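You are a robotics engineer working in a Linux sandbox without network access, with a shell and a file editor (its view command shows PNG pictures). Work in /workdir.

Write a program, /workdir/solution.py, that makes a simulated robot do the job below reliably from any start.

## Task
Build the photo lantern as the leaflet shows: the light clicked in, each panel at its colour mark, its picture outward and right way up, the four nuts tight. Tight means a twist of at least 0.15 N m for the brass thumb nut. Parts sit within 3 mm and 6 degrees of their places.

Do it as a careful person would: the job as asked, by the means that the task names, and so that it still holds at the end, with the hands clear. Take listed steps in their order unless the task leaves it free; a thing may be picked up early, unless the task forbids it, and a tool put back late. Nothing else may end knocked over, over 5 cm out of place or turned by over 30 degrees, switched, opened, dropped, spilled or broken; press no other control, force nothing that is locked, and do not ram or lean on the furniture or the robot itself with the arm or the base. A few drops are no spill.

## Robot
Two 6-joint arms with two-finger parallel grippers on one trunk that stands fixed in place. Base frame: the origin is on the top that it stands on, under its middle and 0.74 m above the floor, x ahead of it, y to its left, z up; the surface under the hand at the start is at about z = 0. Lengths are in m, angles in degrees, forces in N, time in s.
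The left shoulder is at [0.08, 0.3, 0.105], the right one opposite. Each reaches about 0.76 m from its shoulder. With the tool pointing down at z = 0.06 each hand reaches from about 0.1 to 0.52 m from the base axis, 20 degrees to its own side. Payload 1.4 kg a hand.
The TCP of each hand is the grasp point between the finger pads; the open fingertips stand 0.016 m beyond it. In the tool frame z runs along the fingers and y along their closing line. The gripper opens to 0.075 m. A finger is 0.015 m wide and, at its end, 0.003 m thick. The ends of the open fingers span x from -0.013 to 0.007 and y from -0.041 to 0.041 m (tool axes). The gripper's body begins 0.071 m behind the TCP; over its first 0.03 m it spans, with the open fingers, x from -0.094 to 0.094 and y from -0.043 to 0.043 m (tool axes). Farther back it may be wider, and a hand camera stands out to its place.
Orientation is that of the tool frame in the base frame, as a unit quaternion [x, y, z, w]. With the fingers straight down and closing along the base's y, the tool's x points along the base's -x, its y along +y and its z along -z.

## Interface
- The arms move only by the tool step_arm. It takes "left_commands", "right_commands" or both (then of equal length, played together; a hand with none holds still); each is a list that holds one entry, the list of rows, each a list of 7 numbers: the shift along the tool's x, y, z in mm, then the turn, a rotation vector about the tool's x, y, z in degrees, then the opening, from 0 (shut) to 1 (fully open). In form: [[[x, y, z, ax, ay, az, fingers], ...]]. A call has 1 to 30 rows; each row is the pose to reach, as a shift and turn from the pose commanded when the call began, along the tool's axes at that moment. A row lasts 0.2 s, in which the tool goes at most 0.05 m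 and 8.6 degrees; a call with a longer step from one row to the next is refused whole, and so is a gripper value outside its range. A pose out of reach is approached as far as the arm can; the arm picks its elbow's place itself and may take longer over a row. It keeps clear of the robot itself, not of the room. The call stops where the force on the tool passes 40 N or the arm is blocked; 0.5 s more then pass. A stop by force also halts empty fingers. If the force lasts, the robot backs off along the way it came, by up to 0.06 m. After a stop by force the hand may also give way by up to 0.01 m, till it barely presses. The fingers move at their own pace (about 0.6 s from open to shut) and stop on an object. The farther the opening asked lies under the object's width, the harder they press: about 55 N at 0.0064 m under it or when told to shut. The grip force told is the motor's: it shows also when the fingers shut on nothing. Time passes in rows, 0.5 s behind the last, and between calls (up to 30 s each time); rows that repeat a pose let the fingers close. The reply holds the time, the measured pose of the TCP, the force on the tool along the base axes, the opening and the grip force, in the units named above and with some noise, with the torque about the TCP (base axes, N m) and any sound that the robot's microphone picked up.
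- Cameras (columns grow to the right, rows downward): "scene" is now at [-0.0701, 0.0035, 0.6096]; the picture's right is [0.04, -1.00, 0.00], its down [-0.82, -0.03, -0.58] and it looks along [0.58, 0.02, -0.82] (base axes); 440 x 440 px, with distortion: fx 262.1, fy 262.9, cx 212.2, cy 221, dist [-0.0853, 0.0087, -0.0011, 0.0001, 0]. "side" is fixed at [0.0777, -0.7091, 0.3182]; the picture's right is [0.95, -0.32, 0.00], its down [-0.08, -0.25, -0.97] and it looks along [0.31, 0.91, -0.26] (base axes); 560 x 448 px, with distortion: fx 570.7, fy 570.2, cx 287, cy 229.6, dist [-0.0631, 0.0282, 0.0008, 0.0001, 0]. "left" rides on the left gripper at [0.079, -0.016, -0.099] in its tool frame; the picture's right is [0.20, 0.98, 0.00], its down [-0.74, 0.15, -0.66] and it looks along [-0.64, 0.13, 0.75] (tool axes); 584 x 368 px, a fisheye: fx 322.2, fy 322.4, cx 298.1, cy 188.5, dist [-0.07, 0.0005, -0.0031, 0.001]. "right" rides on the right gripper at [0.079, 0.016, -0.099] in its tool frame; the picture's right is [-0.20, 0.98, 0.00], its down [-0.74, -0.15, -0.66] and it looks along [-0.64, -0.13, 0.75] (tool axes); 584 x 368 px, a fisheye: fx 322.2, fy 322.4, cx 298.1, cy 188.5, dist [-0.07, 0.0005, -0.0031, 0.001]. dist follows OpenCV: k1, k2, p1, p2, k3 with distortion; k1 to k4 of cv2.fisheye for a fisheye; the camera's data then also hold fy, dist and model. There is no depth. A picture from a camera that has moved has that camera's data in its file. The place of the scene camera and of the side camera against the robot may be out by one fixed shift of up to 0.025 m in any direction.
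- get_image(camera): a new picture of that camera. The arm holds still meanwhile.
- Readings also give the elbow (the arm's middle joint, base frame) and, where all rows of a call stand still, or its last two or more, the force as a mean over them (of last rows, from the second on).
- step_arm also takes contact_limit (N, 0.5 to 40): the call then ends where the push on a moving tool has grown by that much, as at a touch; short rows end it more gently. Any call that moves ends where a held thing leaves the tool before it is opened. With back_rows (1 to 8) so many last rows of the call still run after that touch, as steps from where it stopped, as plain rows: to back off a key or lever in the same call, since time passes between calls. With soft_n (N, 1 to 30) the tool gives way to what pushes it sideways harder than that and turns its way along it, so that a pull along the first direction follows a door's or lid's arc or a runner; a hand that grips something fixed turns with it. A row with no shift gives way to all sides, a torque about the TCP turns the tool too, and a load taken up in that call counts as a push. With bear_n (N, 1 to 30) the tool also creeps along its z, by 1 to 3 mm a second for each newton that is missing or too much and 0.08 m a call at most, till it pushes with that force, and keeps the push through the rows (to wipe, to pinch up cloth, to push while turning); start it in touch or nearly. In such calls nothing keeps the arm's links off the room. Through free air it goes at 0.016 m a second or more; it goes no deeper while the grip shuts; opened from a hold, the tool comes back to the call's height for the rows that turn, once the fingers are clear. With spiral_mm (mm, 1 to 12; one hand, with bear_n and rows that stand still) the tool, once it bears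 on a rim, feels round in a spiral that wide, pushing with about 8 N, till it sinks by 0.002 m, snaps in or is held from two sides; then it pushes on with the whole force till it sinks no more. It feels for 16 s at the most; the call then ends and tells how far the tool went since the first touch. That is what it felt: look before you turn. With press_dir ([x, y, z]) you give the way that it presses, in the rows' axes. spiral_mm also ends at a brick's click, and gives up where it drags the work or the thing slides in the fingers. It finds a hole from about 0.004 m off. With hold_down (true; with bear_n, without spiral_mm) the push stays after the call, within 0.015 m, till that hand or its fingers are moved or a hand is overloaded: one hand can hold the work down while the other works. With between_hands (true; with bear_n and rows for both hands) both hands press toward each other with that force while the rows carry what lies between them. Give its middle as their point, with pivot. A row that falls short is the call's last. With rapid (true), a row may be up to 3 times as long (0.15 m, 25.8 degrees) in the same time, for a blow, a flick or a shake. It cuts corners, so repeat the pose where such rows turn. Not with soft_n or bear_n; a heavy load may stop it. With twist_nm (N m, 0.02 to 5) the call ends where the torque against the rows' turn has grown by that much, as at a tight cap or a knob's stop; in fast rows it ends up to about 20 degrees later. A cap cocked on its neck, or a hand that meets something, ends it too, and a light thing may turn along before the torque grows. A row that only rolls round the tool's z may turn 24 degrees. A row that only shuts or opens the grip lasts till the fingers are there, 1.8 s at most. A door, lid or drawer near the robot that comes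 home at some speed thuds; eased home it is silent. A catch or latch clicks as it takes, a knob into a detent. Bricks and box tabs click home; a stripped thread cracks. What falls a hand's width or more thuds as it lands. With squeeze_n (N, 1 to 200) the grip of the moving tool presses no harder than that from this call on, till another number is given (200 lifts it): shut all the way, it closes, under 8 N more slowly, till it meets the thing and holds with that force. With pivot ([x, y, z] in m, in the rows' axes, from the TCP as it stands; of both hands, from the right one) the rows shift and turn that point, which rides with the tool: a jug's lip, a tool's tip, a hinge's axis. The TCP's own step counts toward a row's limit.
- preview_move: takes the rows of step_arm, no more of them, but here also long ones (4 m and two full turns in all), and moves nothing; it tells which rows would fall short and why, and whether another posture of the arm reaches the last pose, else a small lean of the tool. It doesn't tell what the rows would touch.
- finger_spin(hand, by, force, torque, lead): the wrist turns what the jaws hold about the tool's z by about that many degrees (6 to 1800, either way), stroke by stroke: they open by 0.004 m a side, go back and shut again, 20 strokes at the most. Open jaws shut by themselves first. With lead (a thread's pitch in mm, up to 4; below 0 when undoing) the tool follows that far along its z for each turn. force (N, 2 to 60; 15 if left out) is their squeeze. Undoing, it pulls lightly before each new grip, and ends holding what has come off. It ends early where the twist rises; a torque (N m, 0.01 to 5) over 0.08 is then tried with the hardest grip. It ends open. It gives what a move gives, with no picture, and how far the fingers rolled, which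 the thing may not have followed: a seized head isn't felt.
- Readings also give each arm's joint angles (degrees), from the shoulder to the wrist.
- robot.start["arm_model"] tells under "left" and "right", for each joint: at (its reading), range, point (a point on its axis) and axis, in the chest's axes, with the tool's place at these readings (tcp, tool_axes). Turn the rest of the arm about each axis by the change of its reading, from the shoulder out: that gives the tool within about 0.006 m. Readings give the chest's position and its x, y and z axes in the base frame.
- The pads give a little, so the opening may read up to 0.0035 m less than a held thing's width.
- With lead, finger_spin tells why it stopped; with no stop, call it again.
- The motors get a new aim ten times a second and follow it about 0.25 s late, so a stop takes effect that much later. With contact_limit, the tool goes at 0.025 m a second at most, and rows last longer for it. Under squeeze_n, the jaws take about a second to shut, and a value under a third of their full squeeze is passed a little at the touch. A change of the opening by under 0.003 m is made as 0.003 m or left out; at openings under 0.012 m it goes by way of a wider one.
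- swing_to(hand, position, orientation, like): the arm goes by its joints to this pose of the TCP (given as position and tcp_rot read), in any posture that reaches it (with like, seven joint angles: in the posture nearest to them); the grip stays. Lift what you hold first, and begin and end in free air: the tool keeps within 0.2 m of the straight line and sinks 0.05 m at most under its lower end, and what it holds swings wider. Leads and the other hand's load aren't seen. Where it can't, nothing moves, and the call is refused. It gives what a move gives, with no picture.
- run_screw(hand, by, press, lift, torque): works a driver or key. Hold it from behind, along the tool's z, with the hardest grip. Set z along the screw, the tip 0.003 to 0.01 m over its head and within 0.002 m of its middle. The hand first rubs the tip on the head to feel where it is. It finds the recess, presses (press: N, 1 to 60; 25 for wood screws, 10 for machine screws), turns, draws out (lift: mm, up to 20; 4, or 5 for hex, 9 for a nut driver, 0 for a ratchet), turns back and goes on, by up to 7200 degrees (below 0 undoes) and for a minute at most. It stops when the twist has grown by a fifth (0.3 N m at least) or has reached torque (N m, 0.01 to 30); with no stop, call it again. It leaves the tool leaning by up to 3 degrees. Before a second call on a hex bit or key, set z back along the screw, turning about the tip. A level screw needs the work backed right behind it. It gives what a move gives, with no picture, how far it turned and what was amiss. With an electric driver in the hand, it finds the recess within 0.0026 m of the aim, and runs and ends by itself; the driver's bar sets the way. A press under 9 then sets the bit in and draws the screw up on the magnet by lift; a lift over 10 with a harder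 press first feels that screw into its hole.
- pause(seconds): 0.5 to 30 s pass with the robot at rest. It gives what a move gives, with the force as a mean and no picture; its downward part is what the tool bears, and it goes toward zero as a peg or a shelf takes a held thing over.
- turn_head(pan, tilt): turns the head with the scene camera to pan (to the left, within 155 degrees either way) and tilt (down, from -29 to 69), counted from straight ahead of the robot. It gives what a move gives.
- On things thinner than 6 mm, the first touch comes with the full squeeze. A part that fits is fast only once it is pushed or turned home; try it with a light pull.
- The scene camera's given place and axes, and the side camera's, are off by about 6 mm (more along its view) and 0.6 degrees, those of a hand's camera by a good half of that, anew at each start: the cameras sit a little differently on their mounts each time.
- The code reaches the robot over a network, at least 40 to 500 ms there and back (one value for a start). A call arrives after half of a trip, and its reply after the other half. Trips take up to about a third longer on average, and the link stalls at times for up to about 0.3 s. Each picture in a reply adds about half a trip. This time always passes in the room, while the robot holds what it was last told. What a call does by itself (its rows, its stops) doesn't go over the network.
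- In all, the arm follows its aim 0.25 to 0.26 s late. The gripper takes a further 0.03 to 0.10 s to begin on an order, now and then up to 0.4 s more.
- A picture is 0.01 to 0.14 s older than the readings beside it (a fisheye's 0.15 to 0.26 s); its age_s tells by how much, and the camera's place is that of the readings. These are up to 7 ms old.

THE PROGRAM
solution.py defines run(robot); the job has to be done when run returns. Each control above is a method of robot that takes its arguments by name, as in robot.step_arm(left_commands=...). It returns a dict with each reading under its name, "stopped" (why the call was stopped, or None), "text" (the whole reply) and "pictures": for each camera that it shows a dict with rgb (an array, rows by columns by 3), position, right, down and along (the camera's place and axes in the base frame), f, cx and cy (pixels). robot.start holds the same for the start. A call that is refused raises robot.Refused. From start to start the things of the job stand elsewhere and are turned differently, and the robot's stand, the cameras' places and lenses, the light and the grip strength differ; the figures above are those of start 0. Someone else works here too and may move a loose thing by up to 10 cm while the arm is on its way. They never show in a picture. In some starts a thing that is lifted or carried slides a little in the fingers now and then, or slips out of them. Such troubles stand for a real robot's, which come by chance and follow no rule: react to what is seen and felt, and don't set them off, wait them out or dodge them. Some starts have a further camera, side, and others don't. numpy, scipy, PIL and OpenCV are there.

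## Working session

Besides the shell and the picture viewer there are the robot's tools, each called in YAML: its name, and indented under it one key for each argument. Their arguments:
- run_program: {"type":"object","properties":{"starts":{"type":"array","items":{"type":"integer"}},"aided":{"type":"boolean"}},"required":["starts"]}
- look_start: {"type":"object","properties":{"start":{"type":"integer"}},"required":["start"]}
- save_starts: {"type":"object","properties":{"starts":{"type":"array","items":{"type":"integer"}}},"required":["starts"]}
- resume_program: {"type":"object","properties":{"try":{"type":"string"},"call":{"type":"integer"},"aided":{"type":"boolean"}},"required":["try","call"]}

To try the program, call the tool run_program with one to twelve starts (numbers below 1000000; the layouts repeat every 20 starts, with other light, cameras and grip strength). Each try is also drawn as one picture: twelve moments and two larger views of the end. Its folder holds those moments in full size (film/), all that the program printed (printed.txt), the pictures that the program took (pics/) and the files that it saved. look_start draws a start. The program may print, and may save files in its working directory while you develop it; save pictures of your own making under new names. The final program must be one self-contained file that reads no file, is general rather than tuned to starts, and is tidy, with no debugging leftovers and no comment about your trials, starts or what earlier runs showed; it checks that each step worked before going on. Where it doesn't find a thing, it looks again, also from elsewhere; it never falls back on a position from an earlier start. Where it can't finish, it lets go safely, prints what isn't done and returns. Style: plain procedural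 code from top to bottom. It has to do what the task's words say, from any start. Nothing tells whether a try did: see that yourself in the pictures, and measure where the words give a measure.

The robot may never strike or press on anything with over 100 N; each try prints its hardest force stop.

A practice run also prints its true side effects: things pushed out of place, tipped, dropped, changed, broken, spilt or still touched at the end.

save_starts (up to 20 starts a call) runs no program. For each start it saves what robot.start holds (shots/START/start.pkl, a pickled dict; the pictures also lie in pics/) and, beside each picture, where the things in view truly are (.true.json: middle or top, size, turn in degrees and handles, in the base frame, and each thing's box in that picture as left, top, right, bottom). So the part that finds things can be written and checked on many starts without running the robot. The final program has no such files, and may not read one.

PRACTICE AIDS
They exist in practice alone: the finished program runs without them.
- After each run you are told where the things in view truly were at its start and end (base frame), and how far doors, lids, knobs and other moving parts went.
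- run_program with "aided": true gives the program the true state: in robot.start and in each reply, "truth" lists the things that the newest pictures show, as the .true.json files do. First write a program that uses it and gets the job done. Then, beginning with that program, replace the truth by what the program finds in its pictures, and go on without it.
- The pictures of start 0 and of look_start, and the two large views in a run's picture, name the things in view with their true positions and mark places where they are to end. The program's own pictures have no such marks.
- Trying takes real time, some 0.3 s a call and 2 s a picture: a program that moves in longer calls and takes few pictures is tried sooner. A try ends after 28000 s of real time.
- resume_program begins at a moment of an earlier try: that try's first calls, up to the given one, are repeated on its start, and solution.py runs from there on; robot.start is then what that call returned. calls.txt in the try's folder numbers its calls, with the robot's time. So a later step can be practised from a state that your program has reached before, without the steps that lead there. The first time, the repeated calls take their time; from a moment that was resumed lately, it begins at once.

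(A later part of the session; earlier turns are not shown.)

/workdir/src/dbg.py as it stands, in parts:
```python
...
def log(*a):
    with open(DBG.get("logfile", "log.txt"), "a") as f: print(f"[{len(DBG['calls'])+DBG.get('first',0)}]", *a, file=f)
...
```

```bash
cd /workdir && cat lg.py sv.py fake.py env.py replay.py; ls runs | tail -8; ls runs/014_start4; N=70 python3 lg.py runs/014_start4 195 300 sight,retake,watch,CHECKP,survey,scene,lower
```

```text
"""lg.py run first last [skipwords]: compact log"""
import sys,re
run,a,b=sys.argv[1],int(sys.argv[2]),int(sys.argv[3]);skip=sys.argv[4].split(',') if len(sys.argv)>4 else []
import glob,os
f=run if os.path.isfile(run) else glob.glob(f'runs/{run}*/log.txt')[0]
out=[];homes=[];n=0
for l in open(f):
    m=re.match(r'\[(\d+)\] +(.*)',l)
    if not m:
        if a<=n<=b and re.match(r'\S*(Error|Failed)',l):out.append(l.strip()[:150])
        continue
    n,t=int(m[1]),m[2]
    if not a<=n<=b or any(w in t for w in skip+['route','Traceback']):continue
    if re.match(r'sight \w+ (base|board) ok',t) and 'allsight' not in skip:continue
    t=re.sub(r' +',' ',t).replace('[ ','[').replace(' ]',']').replace('out of reach, approached as far as the arm can','OOR')
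    t=re.sub(r'(\d\.\d\d)\d+',r'\1',t)
    if t.startswith('home'):homes.append(t);continue
    if homes:out.append(f'  homes x{len(homes)}: {homes[-1]}');homes=[]
    if out and t[:30]==out[-1].split(' ',1)[-1][:30] and 'TEXT' in t:continue
    out.append(f'{n} {t[:150]}')
print('\n'.join(out[:int(os.environ.get('N',70))]))
"""sv.py run word first last [zoom] [cols]: draws the sightings of things whose name holds word between calls first..last"""
import sys
from replay import *
import dev,cv2
run,word,a,b=sys.argv[1],sys.argv[2],int(sys.argv[3]),int(sys.argv[4])
size=int(sys.argv[5]) if len(sys.argv)>5 else 480
cols=int(sys.argv[6]) if len(sys.argv)>6 else 3
ims=[]
def hook(g,pic,name,view,z,good):
    if word in name and a<=pic.get('n',0)<=b:
        _,shape,place,bl=view;T=place(z);E=g['visible_pieces'](pic,shape,T,bl)
        if not len(E):return
        uv,n,tr=g['find_edges'](pic,E,T,2);p=g['project'](pic,g['carry'](T,E[:,:3]));ok=(abs(((uv-p)*n).sum(1))<.9)&(tr>.15)
        c=(p.min(0)+p.max(0))/2;r=max((p.max(0)-p.min(0)).max()/2+12,25);zz=size/2/r
        raw=dev.draw(pic,[],zz,(c[0]-r,c[1]-r,c[0]+r,c[1]+r))
        im=dev.draw(pic,[(E[ok],T,(0,255,0)),(E[~ok],T,(0,0,255))],zz,(c[0]-r,c[1]-r,c[0]+r,c[1]+r))
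        cv2.putText(im,f"{pic['n']} {pic['hand']} {name} {'ok' if good else 'BAD'} {ok.mean():.2f}",(4,16),0,.5,(255,255,0),1)
        if os.environ.get('RAW'):ims.append(raw)
        ims.append(im)
try:replay(run,hook,upto=b+1)
except Exception as e:print('ERR',repr(e))
dev.tile(ims,cols);print(len(ims))
"""dry run of solution.py on an arm with plain deadband and static pictures (checks reach and syntax)"""
import sys,pickle,numpy as np,os,json
g={};exec(compile(open('/workdir/solution.py').read(),'solution.py','exec'),g)
st=pickle.load(open(f'/workdir/shots/{sys.argv[1]}/start.pkl','rb'))
os.makedirs('/tmp/fake',exist_ok=True);os.chdir('/tmp/fake');open('log.txt','w')
class R:
    start=st;Refused=ValueError
    def __init__(s): s.T={h:g['read_pose'](st,h) for h in g['HANDS']};s.op={h:.075 for h in s.T};s.t=0;s.w={};s.q={};s.a={};s.n=0
    def Q(s,h):
        if h not in s.q:s.q[h]=g['arms'][h]['at'].copy();s.a[h]=s.q[h].copy()
        return s.q[h]
    def rep(s):
        r=dict(stopped=None,text='click',time=s.t);s.n+=1
        for h in s.T:
            q=s.Q(h);T=g['chain'](h,q)[0]
            r.update({h+'_position':T[:3,3]/1000,h+'_tcp_rot':g['Rotation'].from_matrix(T[:3,:3]).as_quat(),h+'_joint angles':np.insert(q,2,0),h+'_opening':s.op[h],h+'_contact_force':[0,0,0],h+'_ft_torque':[0,0,0]})
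        return r
    def pause(s,**k):return s.rep()
    def step_arm(s,**k):
        for h in s.T:
            if h+'_commands' in k:
                s.Q(h);rows=np.array(k[h+'_commands'][0]);s.t+=len(rows)*.2+.5
                for row in rows:
                    s.a[h]=g['solve'](h,lambda q:g['chain'](h,q)[0],s.T[h]@g['nudge'](row),s.a[h])[0]
                    s.q[h]=np.clip(s.q[h],s.a[h]-g['FRICTION'],s.a[h]+g['FRICTION'])
                    s.op[h]=row[6]*.075 if row[6]>0 else g['DBG'].get('width',0)/1000
                s.T[h]=s.T[h]@g['nudge'](rows[-1]);assert len(rows)<=30 and np.linalg.norm(np.diff(np.vstack([np.zeros(7),rows]),axis=0)[:,3:6],axis=1).max()<(25 if k.get('rapid') else 8.6)
        return s.rep()
    def get_image(s,camera):
        s.n+=1;p=dict(st['pictures'][camera])
        if camera=='scene':return dict(pictures={camera:p})
        C=g['chain'](camera,s.Q(camera))[0]@g['arms'][camera]['mount']
        p.update(position=C[:3,3]/1000,right=C[:3,0],down=C[:3,1],along=C[:3,2]);return dict(pictures={camera:p})
st['truth']=json.load(open(f'/workdir/shots/{sys.argv[1]}/pics/000_scene.true.json'))['things']
b=[o for o in st['truth'] if o['name']=='lantern base'][0]['centre']
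g['spot_base']=lambda p:True;g['sight']=lambda *a,**k:1.0;g['match']=lambda *a:(1.0,None);g['kit_in_scene']=lambda p:g['pose']((b[0]*1000,b[1]*1000,0));g['DBG']['fake']=True
pick=g['pick']
def p2(hand,name,G,width,*a,**k):g['DBG']['width']=width;return pick(hand,name,G,width,*a,**k)
g['pick']=p2
r=R();g['run'](r);print('time',round(r.t),'calls',r.n);print(''.join(l for l in open('log.txt') if not any(w in l for w in('TEXT','home','lower','arrived','sank','held at','route','fingers','calibrated')) or 'grip' in l)[-int(sys.argv[2]) if len(sys.argv)>2 else -1200:])
"""setup(n): namespace of solution.py with the kit of layout n placed, no robot"""
import pickle,json,numpy as np
exec(compile(open('/workdir/solution.py').read(),'solution.py','exec'))
DBG['logfile']='/dev/null'
def setup(n):
    st=pickle.load(open(f'/workdir/shots/{n}/start.pkl','rb'))
    st['truth']=json.load(open(f'/workdir/shots/{n}/pics/000_scene.true.json'))['things']
    class R: start=st
    things.clear();belief.update(x=np.zeros(0),P=np.zeros((0,0)),blocks={})
    set_up_arms(R);b=[o for o in st['truth'] if o['name']=='lantern base'][0]['centre']
    set_up_belief(pose((b[0]*1000,b[1]*1000,0)))
    put("base", pose(), np.full(6, 0.01), shape=base_shape(), middle=(0, 0, 50))
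    put("board", pose(), np.zeros(6), shape=board_shape())
    put("room", pose(), np.zeros(6), shape=room_shape([foot_of("left"), foot_of("right"), from_robot()[:3, 3]]))
    for h in HANDS:
        arms[h]['q']=rest_joints(h);arms[h]['goal']=arms[h]['q'].copy();arms[h]['slack']=arms[h]['q'].copy()
    return st
"""replay(run_dir, hook=None, sol=None, upto=None): runs the run's solution.py (or sol) against the recorded replies. returns globals"""
import sys,pickle,numpy as np,os
class End(BaseException):pass
def replay(run,hook=None,sol=None,upto=None,patch=None,before=None):
    run=os.path.abspath(run);g={};f=sol or run+'/solution.py';exec(compile(open(f).read(),f,'exec'),g)
    st,calls=pickle.load(open(run+'/log.pkl','rb'))
    os.makedirs('/tmp/replay',exist_ok=True);g['DBG']['logfile']='/tmp/replay/log.txt';open('/tmp/replay/log.txt','w')
    g['DBG']['hook']=(lambda *a:hook(g,*a)) if hook else (lambda *a:None)
    class R:
        start=st;Refused=ValueError;i=0
        def __getattr__(s,k):
            def call(**kw):
                if R.i>=len(calls) or (upto and R.i+g['DBG'].get('first',0)>=upto):raise End()
                if before:before(g,R.i+g['DBG'].get('first',0),k,kw)
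                c=calls[R.i];R.i+=1
                if c[0]!=k:print('replay diverges at',R.i,k,c[0]);raise End()
                return c[2]
            return call
    if patch:patch(g)
    cwd=os.getcwd();os.chdir('/tmp/replay')
    rec=g['Recorder'](R());g['link']['robot']=rec
    try:g['main'](rec)
    except End:pass
    finally:os.chdir(cwd)
    return g
011_start4
012_start0
012_start1
013_start0
013_start4
014_start0
014_start4
015_start0
calls.txt
cp_blue.pkl
cp_kit.pkl
cp_light.pkl
cp_post0.pkl
cp_post1.pkl
cp_post2.pkl
cp_post3.pkl
film
film.png
log.pkl
log.txt
pics
printed.txt
solution.pyTraceback (most recent call last):
  File "/workdir/lg.py", line 5, in <module>
    f=run if os.path.isfile(run) else glob.glob(f'runs/{run}*/log.txt')[0]
                                      ~~~~~~~~~~~~~~~~~~~~~~~~~~~~~~~~~^^^
IndexError: list index out of range
```

```bash
cd /workdir && N=90 python3 lg.py 014_start4 195 300 retake,CHECKP,survey,scene,lower; cat runs/014_start4/printed.txt | tail -20; ls runs/014_start4/pics | sed -n '150,260p' | grep png | tr '\n' ' '
```

```text
197 sight r panel 0 ok 0.98 40 z2=1.1 [0. 0.5 -0.1 0. 2.4 0.1]
202 sight r panel 0 ok 0.90 46 z2=0.8 [0. -0.9 -0.5 -0. 0.1 -0.1]
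202 sight r panel 0 ok 0.90 45 z2=0.3 [0.2 0.7 -0.3 0. 0.1 -0.2]
202 arrived [-0.16 2.53 3.31 0.22 -0.43 0.09]
207 sight r panel 0 ok 0.85 41 z2=0.2 [0. -0.1 -0.2 0. -0.1 -0.]
207 sight r panel 0 ok 0.85 41 z2=0.2 [0. 0.1 -0.2 0.1 -0.2 -0.]
207 arrived [1.59 -1.04 -0.01 0.15 -0.22 -0.27]
208 held at [-0.84 -0.16 6.78] gap 2.1 [-0. 0.05 0.17]
211 watch left ['panel 0', 'post 2', 'post 3'] [-33.39 -75.6 55. 280.]
214 sight rl post 2 ok 0.77 106 z2=0.6 [0. -0.1 -0. -0. -0. -0.3]
214 sight l post 3 ok 0.65 58 z2=1.7 [0.5 -0.2 -0.3 0. -0. -0.]
214 sight rl panel 0 ok 0.90 94 z2=2.8 [0. 1.3 0.3 -0.3 0.3 0.2]
214 sight rl panel 0 ok 0.90 94 z2=1.9 [0.1 1.4 0.4 -0.3 0.3 0.2]
  homes x1: home 0 [-0. 0.47 0.43 0.47] z 6.2
218 sight rl post 2 ok 0.78 97 z2=0.2 [0.1 -0.1 -0.1 -0. -0. -0.1]
218 sight l post 3 ok 0.63 56 z2=0.7 [0.6 0. -0.3 0. 0. 0.]
218 sight rl panel 0 ok 0.92 95 z2=0.9 [0. -0.3 -0.1 -0. 0. 0.]
218 sight rl panel 0 ok 0.92 95 z2=0.8 [0. -0.3 -0.1 -0. 0.1 0.]
  homes x2: home 2 [0.22 -0.12 0.15 -0.12] z 4.5
220 sank [-0.9 -1.21 -6.43] [-0.4 0.6 -1.2]
221 pushed [-1.33 1.51 1.1 0.13 -0.08 0.21] [0.8 -1.2 0.8]
222 second 0 9.47 [-1.11 -0.11 -9.55 -0.18 -0.12 -0.09] [-0.7 -0.8 -0.4]
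224 sight rl post 2 ok 0.73 97 z2=0.3 [-0. 0.1 0. 0. 0. -0.]
224 sight l post 3 ok 0.69 59 z2=0.4 [0.4 -0. -0.1 0. 0. 0.1]
224 sight rl panel 0 ok 0.89 80 z2=0.6 [-0. 0.2 0. 0.1 -0. -0.]
224 sight rl panel 0 ok 0.89 80 z2=0.6 [-0.1 0.2 -0. 0.1 -0. -0.]
232 sight l panel 0 ok 0.93 26 z2=0.2 [0.3 0.1 -0.4 0. -0.1 0.]
232 sight l panel 0 ok 0.93 26 z2=0.1 [0.3 0.1 -0.5 -0. -0.2 0.]
232 PLACED panel 0 0.92 [0.12 0.15 -0.49 0.06 0.01 -0.1]
232 grip panel 2 0.42 right fingers [-0. -0.59 -0.81] [-0. -6.03 66.59]
236 sight r panel 2 ok 0.98 42 z2=1.2 [-0.5 -0.6 -0.1 0. 2.4 -0.3]
241 sight r panel 2 ok 0.84 32 z2=2.0 [0.2 0.7 -0.6 -0.1 -0.1 0.4]
241 sight r panel 2 ok 0.87 33 z2=1.0 [0.2 0.7 -0.7 -0.2 -0. 0.5]
241 arrived [-0.25 -0.4 0.68 0.13 -0.15 0.1]
242 held at [-2.51 0.96 6.8] gap 2.1 [0. -0.23 -0.34]
245 watch left ['panel 2', 'post 1', 'post 2'] [-42.68 -105.57 55. 240.]
249 sight l post 1 ok 0.61 42 z2=0.1 [-0.3 0. 0.2 -0. -0. -0.1]
249 sight rl post 2 ok 0.75 75 z2=1.9 [0.3 0.1 0.1 -0. -0. -0.8]
249 sight rl panel 2 ok 0.92 89 z2=1.0 [0.1 -0.5 -0.1 -0. -0.2 -0.1]
249 sight rl panel 2 ok 0.90 86 z2=0.7 [0.1 -0.4 -0.1 0. -0.2 -0.1]
  homes x1: home 0 [-1.41 -1.85 -1.55 -1.86] z 2.8
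254 sight l post 1 ok 0.68 46 z2=0.2 [0.1 0.1 -0. -0. -0. -0.1]
254 sight rl post 2 ok 0.76 75 z2=2.1 [0.3 0.3 -0.3 0. 0. -0.3]
254 sight rl panel 2 ok 0.88 89 z2=0.6 [0.1 0.6 -0.1 0.2 -0. 0.]
254 sight rl panel 2 ok 0.89 89 z2=0.3 [0.2 1. -0.2 0.2 -0. 0.]
  homes x6: home 6 [0.33 0.32 0.36 0.32] z 4.1
260 sank [-1.16 -0.95 -5.33] [-0.3 -0.1 0.]
261 pushed [0.77 -0.64 0.81 0.16 -0.17 -0.03] [0.6 1.4 1.4]
262 second 0 9.02 [-0.22 -0.49 -9.13 0.16 0.08 0.08] [-2.1 -0.7 -1.2]
265 sight rl post 1 ok 0.66 51 z2=0.2 [0.1 0. -0.1 -0. 0. -0.1]
265 sight rl post 2 ok 0.75 71 z2=0.7 [0.1 0.2 -0.2 0. -0. -0.1]
265 sight rl panel 2 ok 0.86 59 z2=0.8 [0. -0.4 -0.1 0. -0. -0.1]
265 sight rl panel 2 ok 0.86 59 z2=0.2 [0. -0.8 -0.1 0.2 -0.1 -0.2]
274 sight r base BAD 0.61 11 z2=1.0 [-0.1 -0.3 -0.2 -0. -0.1 -0.1]
274 PLACED panel 2 None [0.01 -0.07 -0. 0. 0. 0.04]
<run_path>.Failed: the panel 2 doesn't sit in its place
py", line 1978, in main
    if truth('lantern base')[0]['centre'][1]<0: return full(robot)
                                                       ~~~~^^^^^^^
  File "solution.py", line 1972, in main
    fit_panel(panel_of(c),c);checkpoint(c)
    ~~~~~~~~~^^^^^^^^^^^^^^^
  File "solution.py", line 1849, in fit_panel
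    check_place(name, goal, (0.7, 0.7, 1.5, 0.4, 0.5, 0.7))
    ~~~~~~~~~~~^^^^^^^^^^^^^^^^^^^^^^^^^^^^^^^^^^^^^^^^^^^^
  File "solution.py", line 1719, in check_place
    raise Failed("the %s doesn't sit in its place" % name)
<run_path>.Failed: the panel 2 doesn't sit in its place

263_left.png 270_left.png 271_right.png 275_right.png 276_right.png 280_right.png 281_right.png 288_right.png 289_right.png 290_left.png 293_right.png 294_right.png 295_left.png 305_right.png 306_right.png 307_left.png 314_left.png 315_right.png 316_right.png 
```

```bash
cd /workdir && cat dev.py; ls runs/014_start4/pics | grep png | tail -32 | tr '\n' ' '; cat runs/014_start4/calls.txt | sed -n '192,200p'; python3 - <<'E'
import pickle,cv2,numpy as np
st,calls=pickle.load(open('/workdir/runs/014_start4/log.pkl','rb'))
ims=[]
for i,c in enumerate(calls):
    if c[0]=='get_image' and i in (196,201,235,240,213,248):
        for k,p in c[2]['pictures'].items(): ims.append(cv2.cvtColor(p['rgb'],cv2.COLOR_RGB2BGR)[::-1,::-1])
ims=ims[:6]
cv2.imwrite('/workdir/view/a.png',np.vstack([np.hstack(ims[i:i+2]) for i in range(0,len(ims)-1,2)]))
print(len(ims))
E
```

```text
import pickle,json,glob,sys,os,time
for _n in ('head','geo','fit','shapes'):
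    if os.path.exists(f'/workdir/src/{_n}.py'): exec(compile(open(f'/workdir/src/{_n}.py').read(),f'/workdir/src/{_n}.py','exec'))
np.set_printoptions(suppress=True,linewidth=200,precision=2)
def shots(run):
    L=pickle.load(open(run+'/log.pkl','rb'));out=[];last=None
    for r in L:
        if 'left_position' in r:last=r
        for h,c in r.get('pictures',{}).items(): out.append((h,c,last,r))
    return out
def base_of(n):
    b=[o for o in json.load(open(f'/workdir/shots/{n%20}/pics/000_scene.true.json'))['things'] if o['name']=='lantern base'][0]['centre']
    return np.array([b[0]*1000,b[1]*1000,0])
def draw(pic,items,z=2,crop=None,flip=True):
    im=cv2.resize(pic['rgb'][:,:,::-1],None,fx=z,fy=z,interpolation=cv2.INTER_CUBIC)
    for E,T,col in items:
        if not len(E):continue
        uv,al,n,w=piece_geometry(pic,E,T)
        for u,a,nn,ww in zip(uv,al,n,w):
            for sg in ((1,-1) if ww>0 else (0,)):
                p=[tuple(int(v) for v in ((u+sg*nn*ww+k*a*0.6+0.5)*z-0.5)*16) for k in(1,-1)]
                cv2.line(im,p[0],p[1],col,1,cv2.LINE_AA,4)
    if crop is not None:
        x0,y0,x1,y1=[int(max(v,0)*z) for v in crop];im=im[y0:y1,x0:x1]
    return np.ascontiguousarray(im[::-1,::-1]) if flip else im
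def tile(ims,n,path='/workdir/view/a.png'):
    h=max(i.shape[0] for i in ims);w=max(i.shape[1] for i in ims)
    ims=[cv2.copyMakeBorder(i,0,h-i.shape[0],0,w-i.shape[1],0) for i in ims]
    ims+=[ims[0]*0]*(-len(ims)%n)
    cv2.imwrite(path,np.vstack([np.hstack(ims[i:i+n]) for i in range(0,len(ims),n)]))
228_left.png 229_right.png 233_right.png 234_right.png 238_right.png 239_right.png 243_right.png 244_right.png 251_right.png 252_left.png 255_right.png 256_left.png 262_right.png 263_left.png 270_left.png 271_right.png 275_right.png 276_right.png 280_right.png 281_right.png 288_right.png 289_right.png 290_left.png 293_right.png 294_right.png 295_left.png 305_right.png 306_right.png 307_left.png 314_left.png 315_right.png 316_right.png 192 397.2 s get_image
193 397.6 s get_image
194 402.6 s step_arm
195 407.8 s step_arm
196 408.2 s get_image
197 408.7 s get_image
198 410.3 s step_arm
199 411.9 s step_arm
200 413.6 s step_arm
6
```

View /workdir/view/a.png

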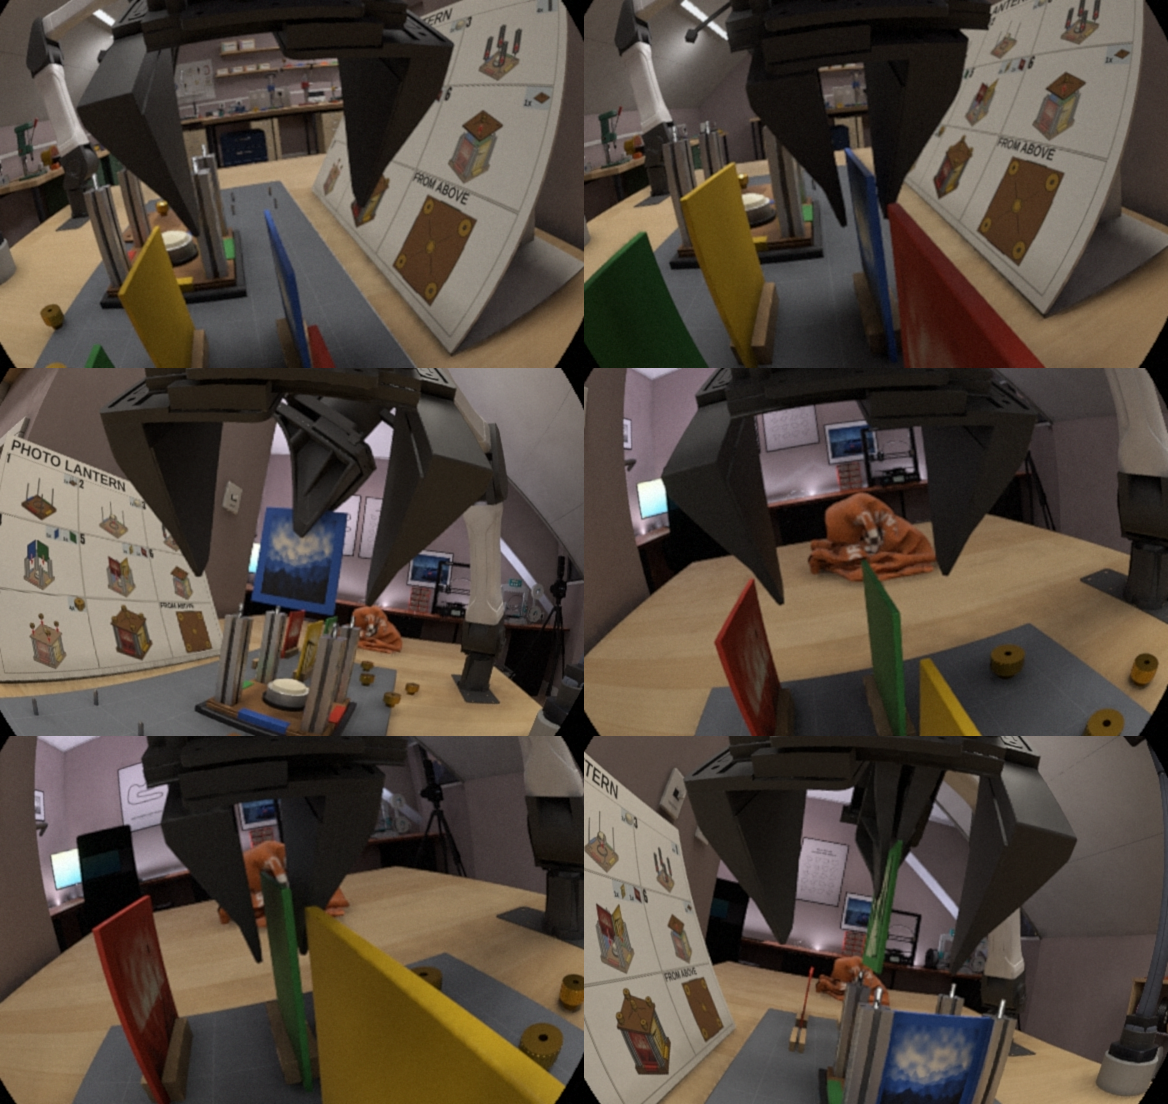

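```bash
cd /workdir && cat t17.py | head -50; python3 - <<'E'
import pickle
st,calls=pickle.load(open('/workdir/runs/015_start0/log.pkl','rb'))
for c in calls[8:11]:
    print(c[0],[ (o['name'],o.get('yaw')) for o in c[2].get('truth',[])][:20])
print(calls[9][2]['text'][:900])
print([o for o in calls[9][2]['truth'] if 'nut' in o['name']][:2])
E
cat runs/015_start0/printed.txt | tail
```

```text
exec(open('env.py').read())
for n in range(20):
    st=setup(n);row=[]
    nuts=[o for o in st['truth'] if 'nut' in o['name']]
    around={k:v for k,v in obstacles('right').items() if isinstance(k,str)}
    for o in nuts:
        c=carry(from_robot(),np.array(o['centre'])*1000);z=10 if c[2]>15 else 0
        b=bearing('right',c);ok={}
        for lean in (18,26,34,42):
            g=[]
            for a in range(-90,91,15):
                T=pose((c[0],c[1],z))@grip(KNURL,b+a,lean);q,m=reach('right',T)
                if m>2 and reach('right',lifted(T,30))[1]>2 and clearance('right',q,36,around,('board','room'))>7:g.append(a)
            ok[lean]=len(g)
        row.append(f"({c[0]:.0f},{c[1]:.0f},{c[2]:.0f}) r{np.linalg.norm(c[:2]-foot_of('right')[:2]):.0f} t{o.get('tilt',0):.0f} {list(ok.values())}".replace(', ',','))
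    print(n,' | '.join(row))
step_arm [('lantern post', -90.0), ('red lantern panel', -90.0), ('lantern post', -90.0), ('yellow lantern panel', -90.0), ('lantern post', -90.0), ('green lantern panel', -90.0), ('lantern post', -90.0), ('blue lantern panel', -90.0), ('lantern roof', -46.0), ('lantern puck light', -5.0), ('brass thumb nut', 93.0), ('brass thumb nut', -51.0), ('brass thumb nut', 178.0), ('brass thumb nut', -90.0), ('lantern base', -90.0), ('lantern kit board', -90.0)]
step_arm [('lantern post', -90.0), ('red lantern panel', -90.0), ('lantern post', -90.0), ('yellow lantern panel', -90.0), ('lantern post', -90.0), ('green lantern panel', -90.0), ('lantern post', -90.0), ('blue lantern panel', -90.0), ('lantern roof', -46.0), ('lantern puck light', -5.0), ('brass thumb nut', 93.0), ('brass thumb nut', -58.0), ('brass thumb nut', 178.0), ('brass thumb nut', -90.0), ('lantern base', -90.0), ('lantern kit board', -90.0)]
get_image [('lantern post', -90.0), ('red lantern panel', -90.0), ('lantern post', -90.0), ('yellow lantern panel', -90.0), ('lantern post', -90.0), ('green lantern panel', -90.0), ('lantern post', -90.0), ('blue lantern panel', -90.0), ('lantern roof', -46.0), ('lantern puck light', -5.0), ('brass thumb nut', 93.0), ('brass thumb nut', -58.0), ('brass thumb nut', 178.0), ('brass thumb nut', -90.0), ('lantern base', -90.0), ('lantern kit board', -90.0)]
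time: 133.2
left_position: [0.2739, 0.0592, 0.1696]
left_tcp_rot: [0.56, 0.604, -0.351, 0.446]
left_contact_force: [-0.2, -0.8, 0.4]
left_ft_torque: [0.01, -0.01, 0.02]
left_opening: 0.0751
left_gripper_force: 0.0
left_joint angles: [28.7, -26.5, 0.0, 137.5, 11.0, 42.3, -29.5]
left_elbow: [-0.0259, 0.3471, 0.3411]
right_position: [0.2806, -0.0135, 0.1408]
right_tcp_rot: [0.057, 0.982, 0.01, 0.182]
right_contact_force: [1.0, -1.1, 0.3]
right_ft_torque: [-0.14, 0.06, 0.02]
right_opening: 0.0217
right_gripper_force: 26.2
right_joint angles: [54.4, 12.9, 0.0, 86.0, 68.5, 107.0, 59.1]
right_elbow: [0.106, -0.2362, 0.3622]
right joints allow a turn about the tool's z of: [50.0, -60.0]
chest position: [-0.0, -0.0002, 0.1051]
chest axes: [[1.0, 0.0, 0.0], [0.0, 1.0, 0.0], [0.0, 0.0, 1.0]]
head pan, tilt: [2.2, 54.9]
[{'name': 'brass thumb nut', 'centre': [0.205, -0.065, 0.011], 'size': [0.023, 0.023, 0.017], 'yaw': 93.0, 'tilt': 90, 'foot_top_z': [-0.004, 0.026]}, {'name': 'brass thumb nut', 'centre': [0.287, -0.015, 0.13], 'size': [0.023, 0.023, 0.017], 'yaw': -58.0, 'tilt': 0, 'foot_top_z': [0.122, 0.139]}]
```

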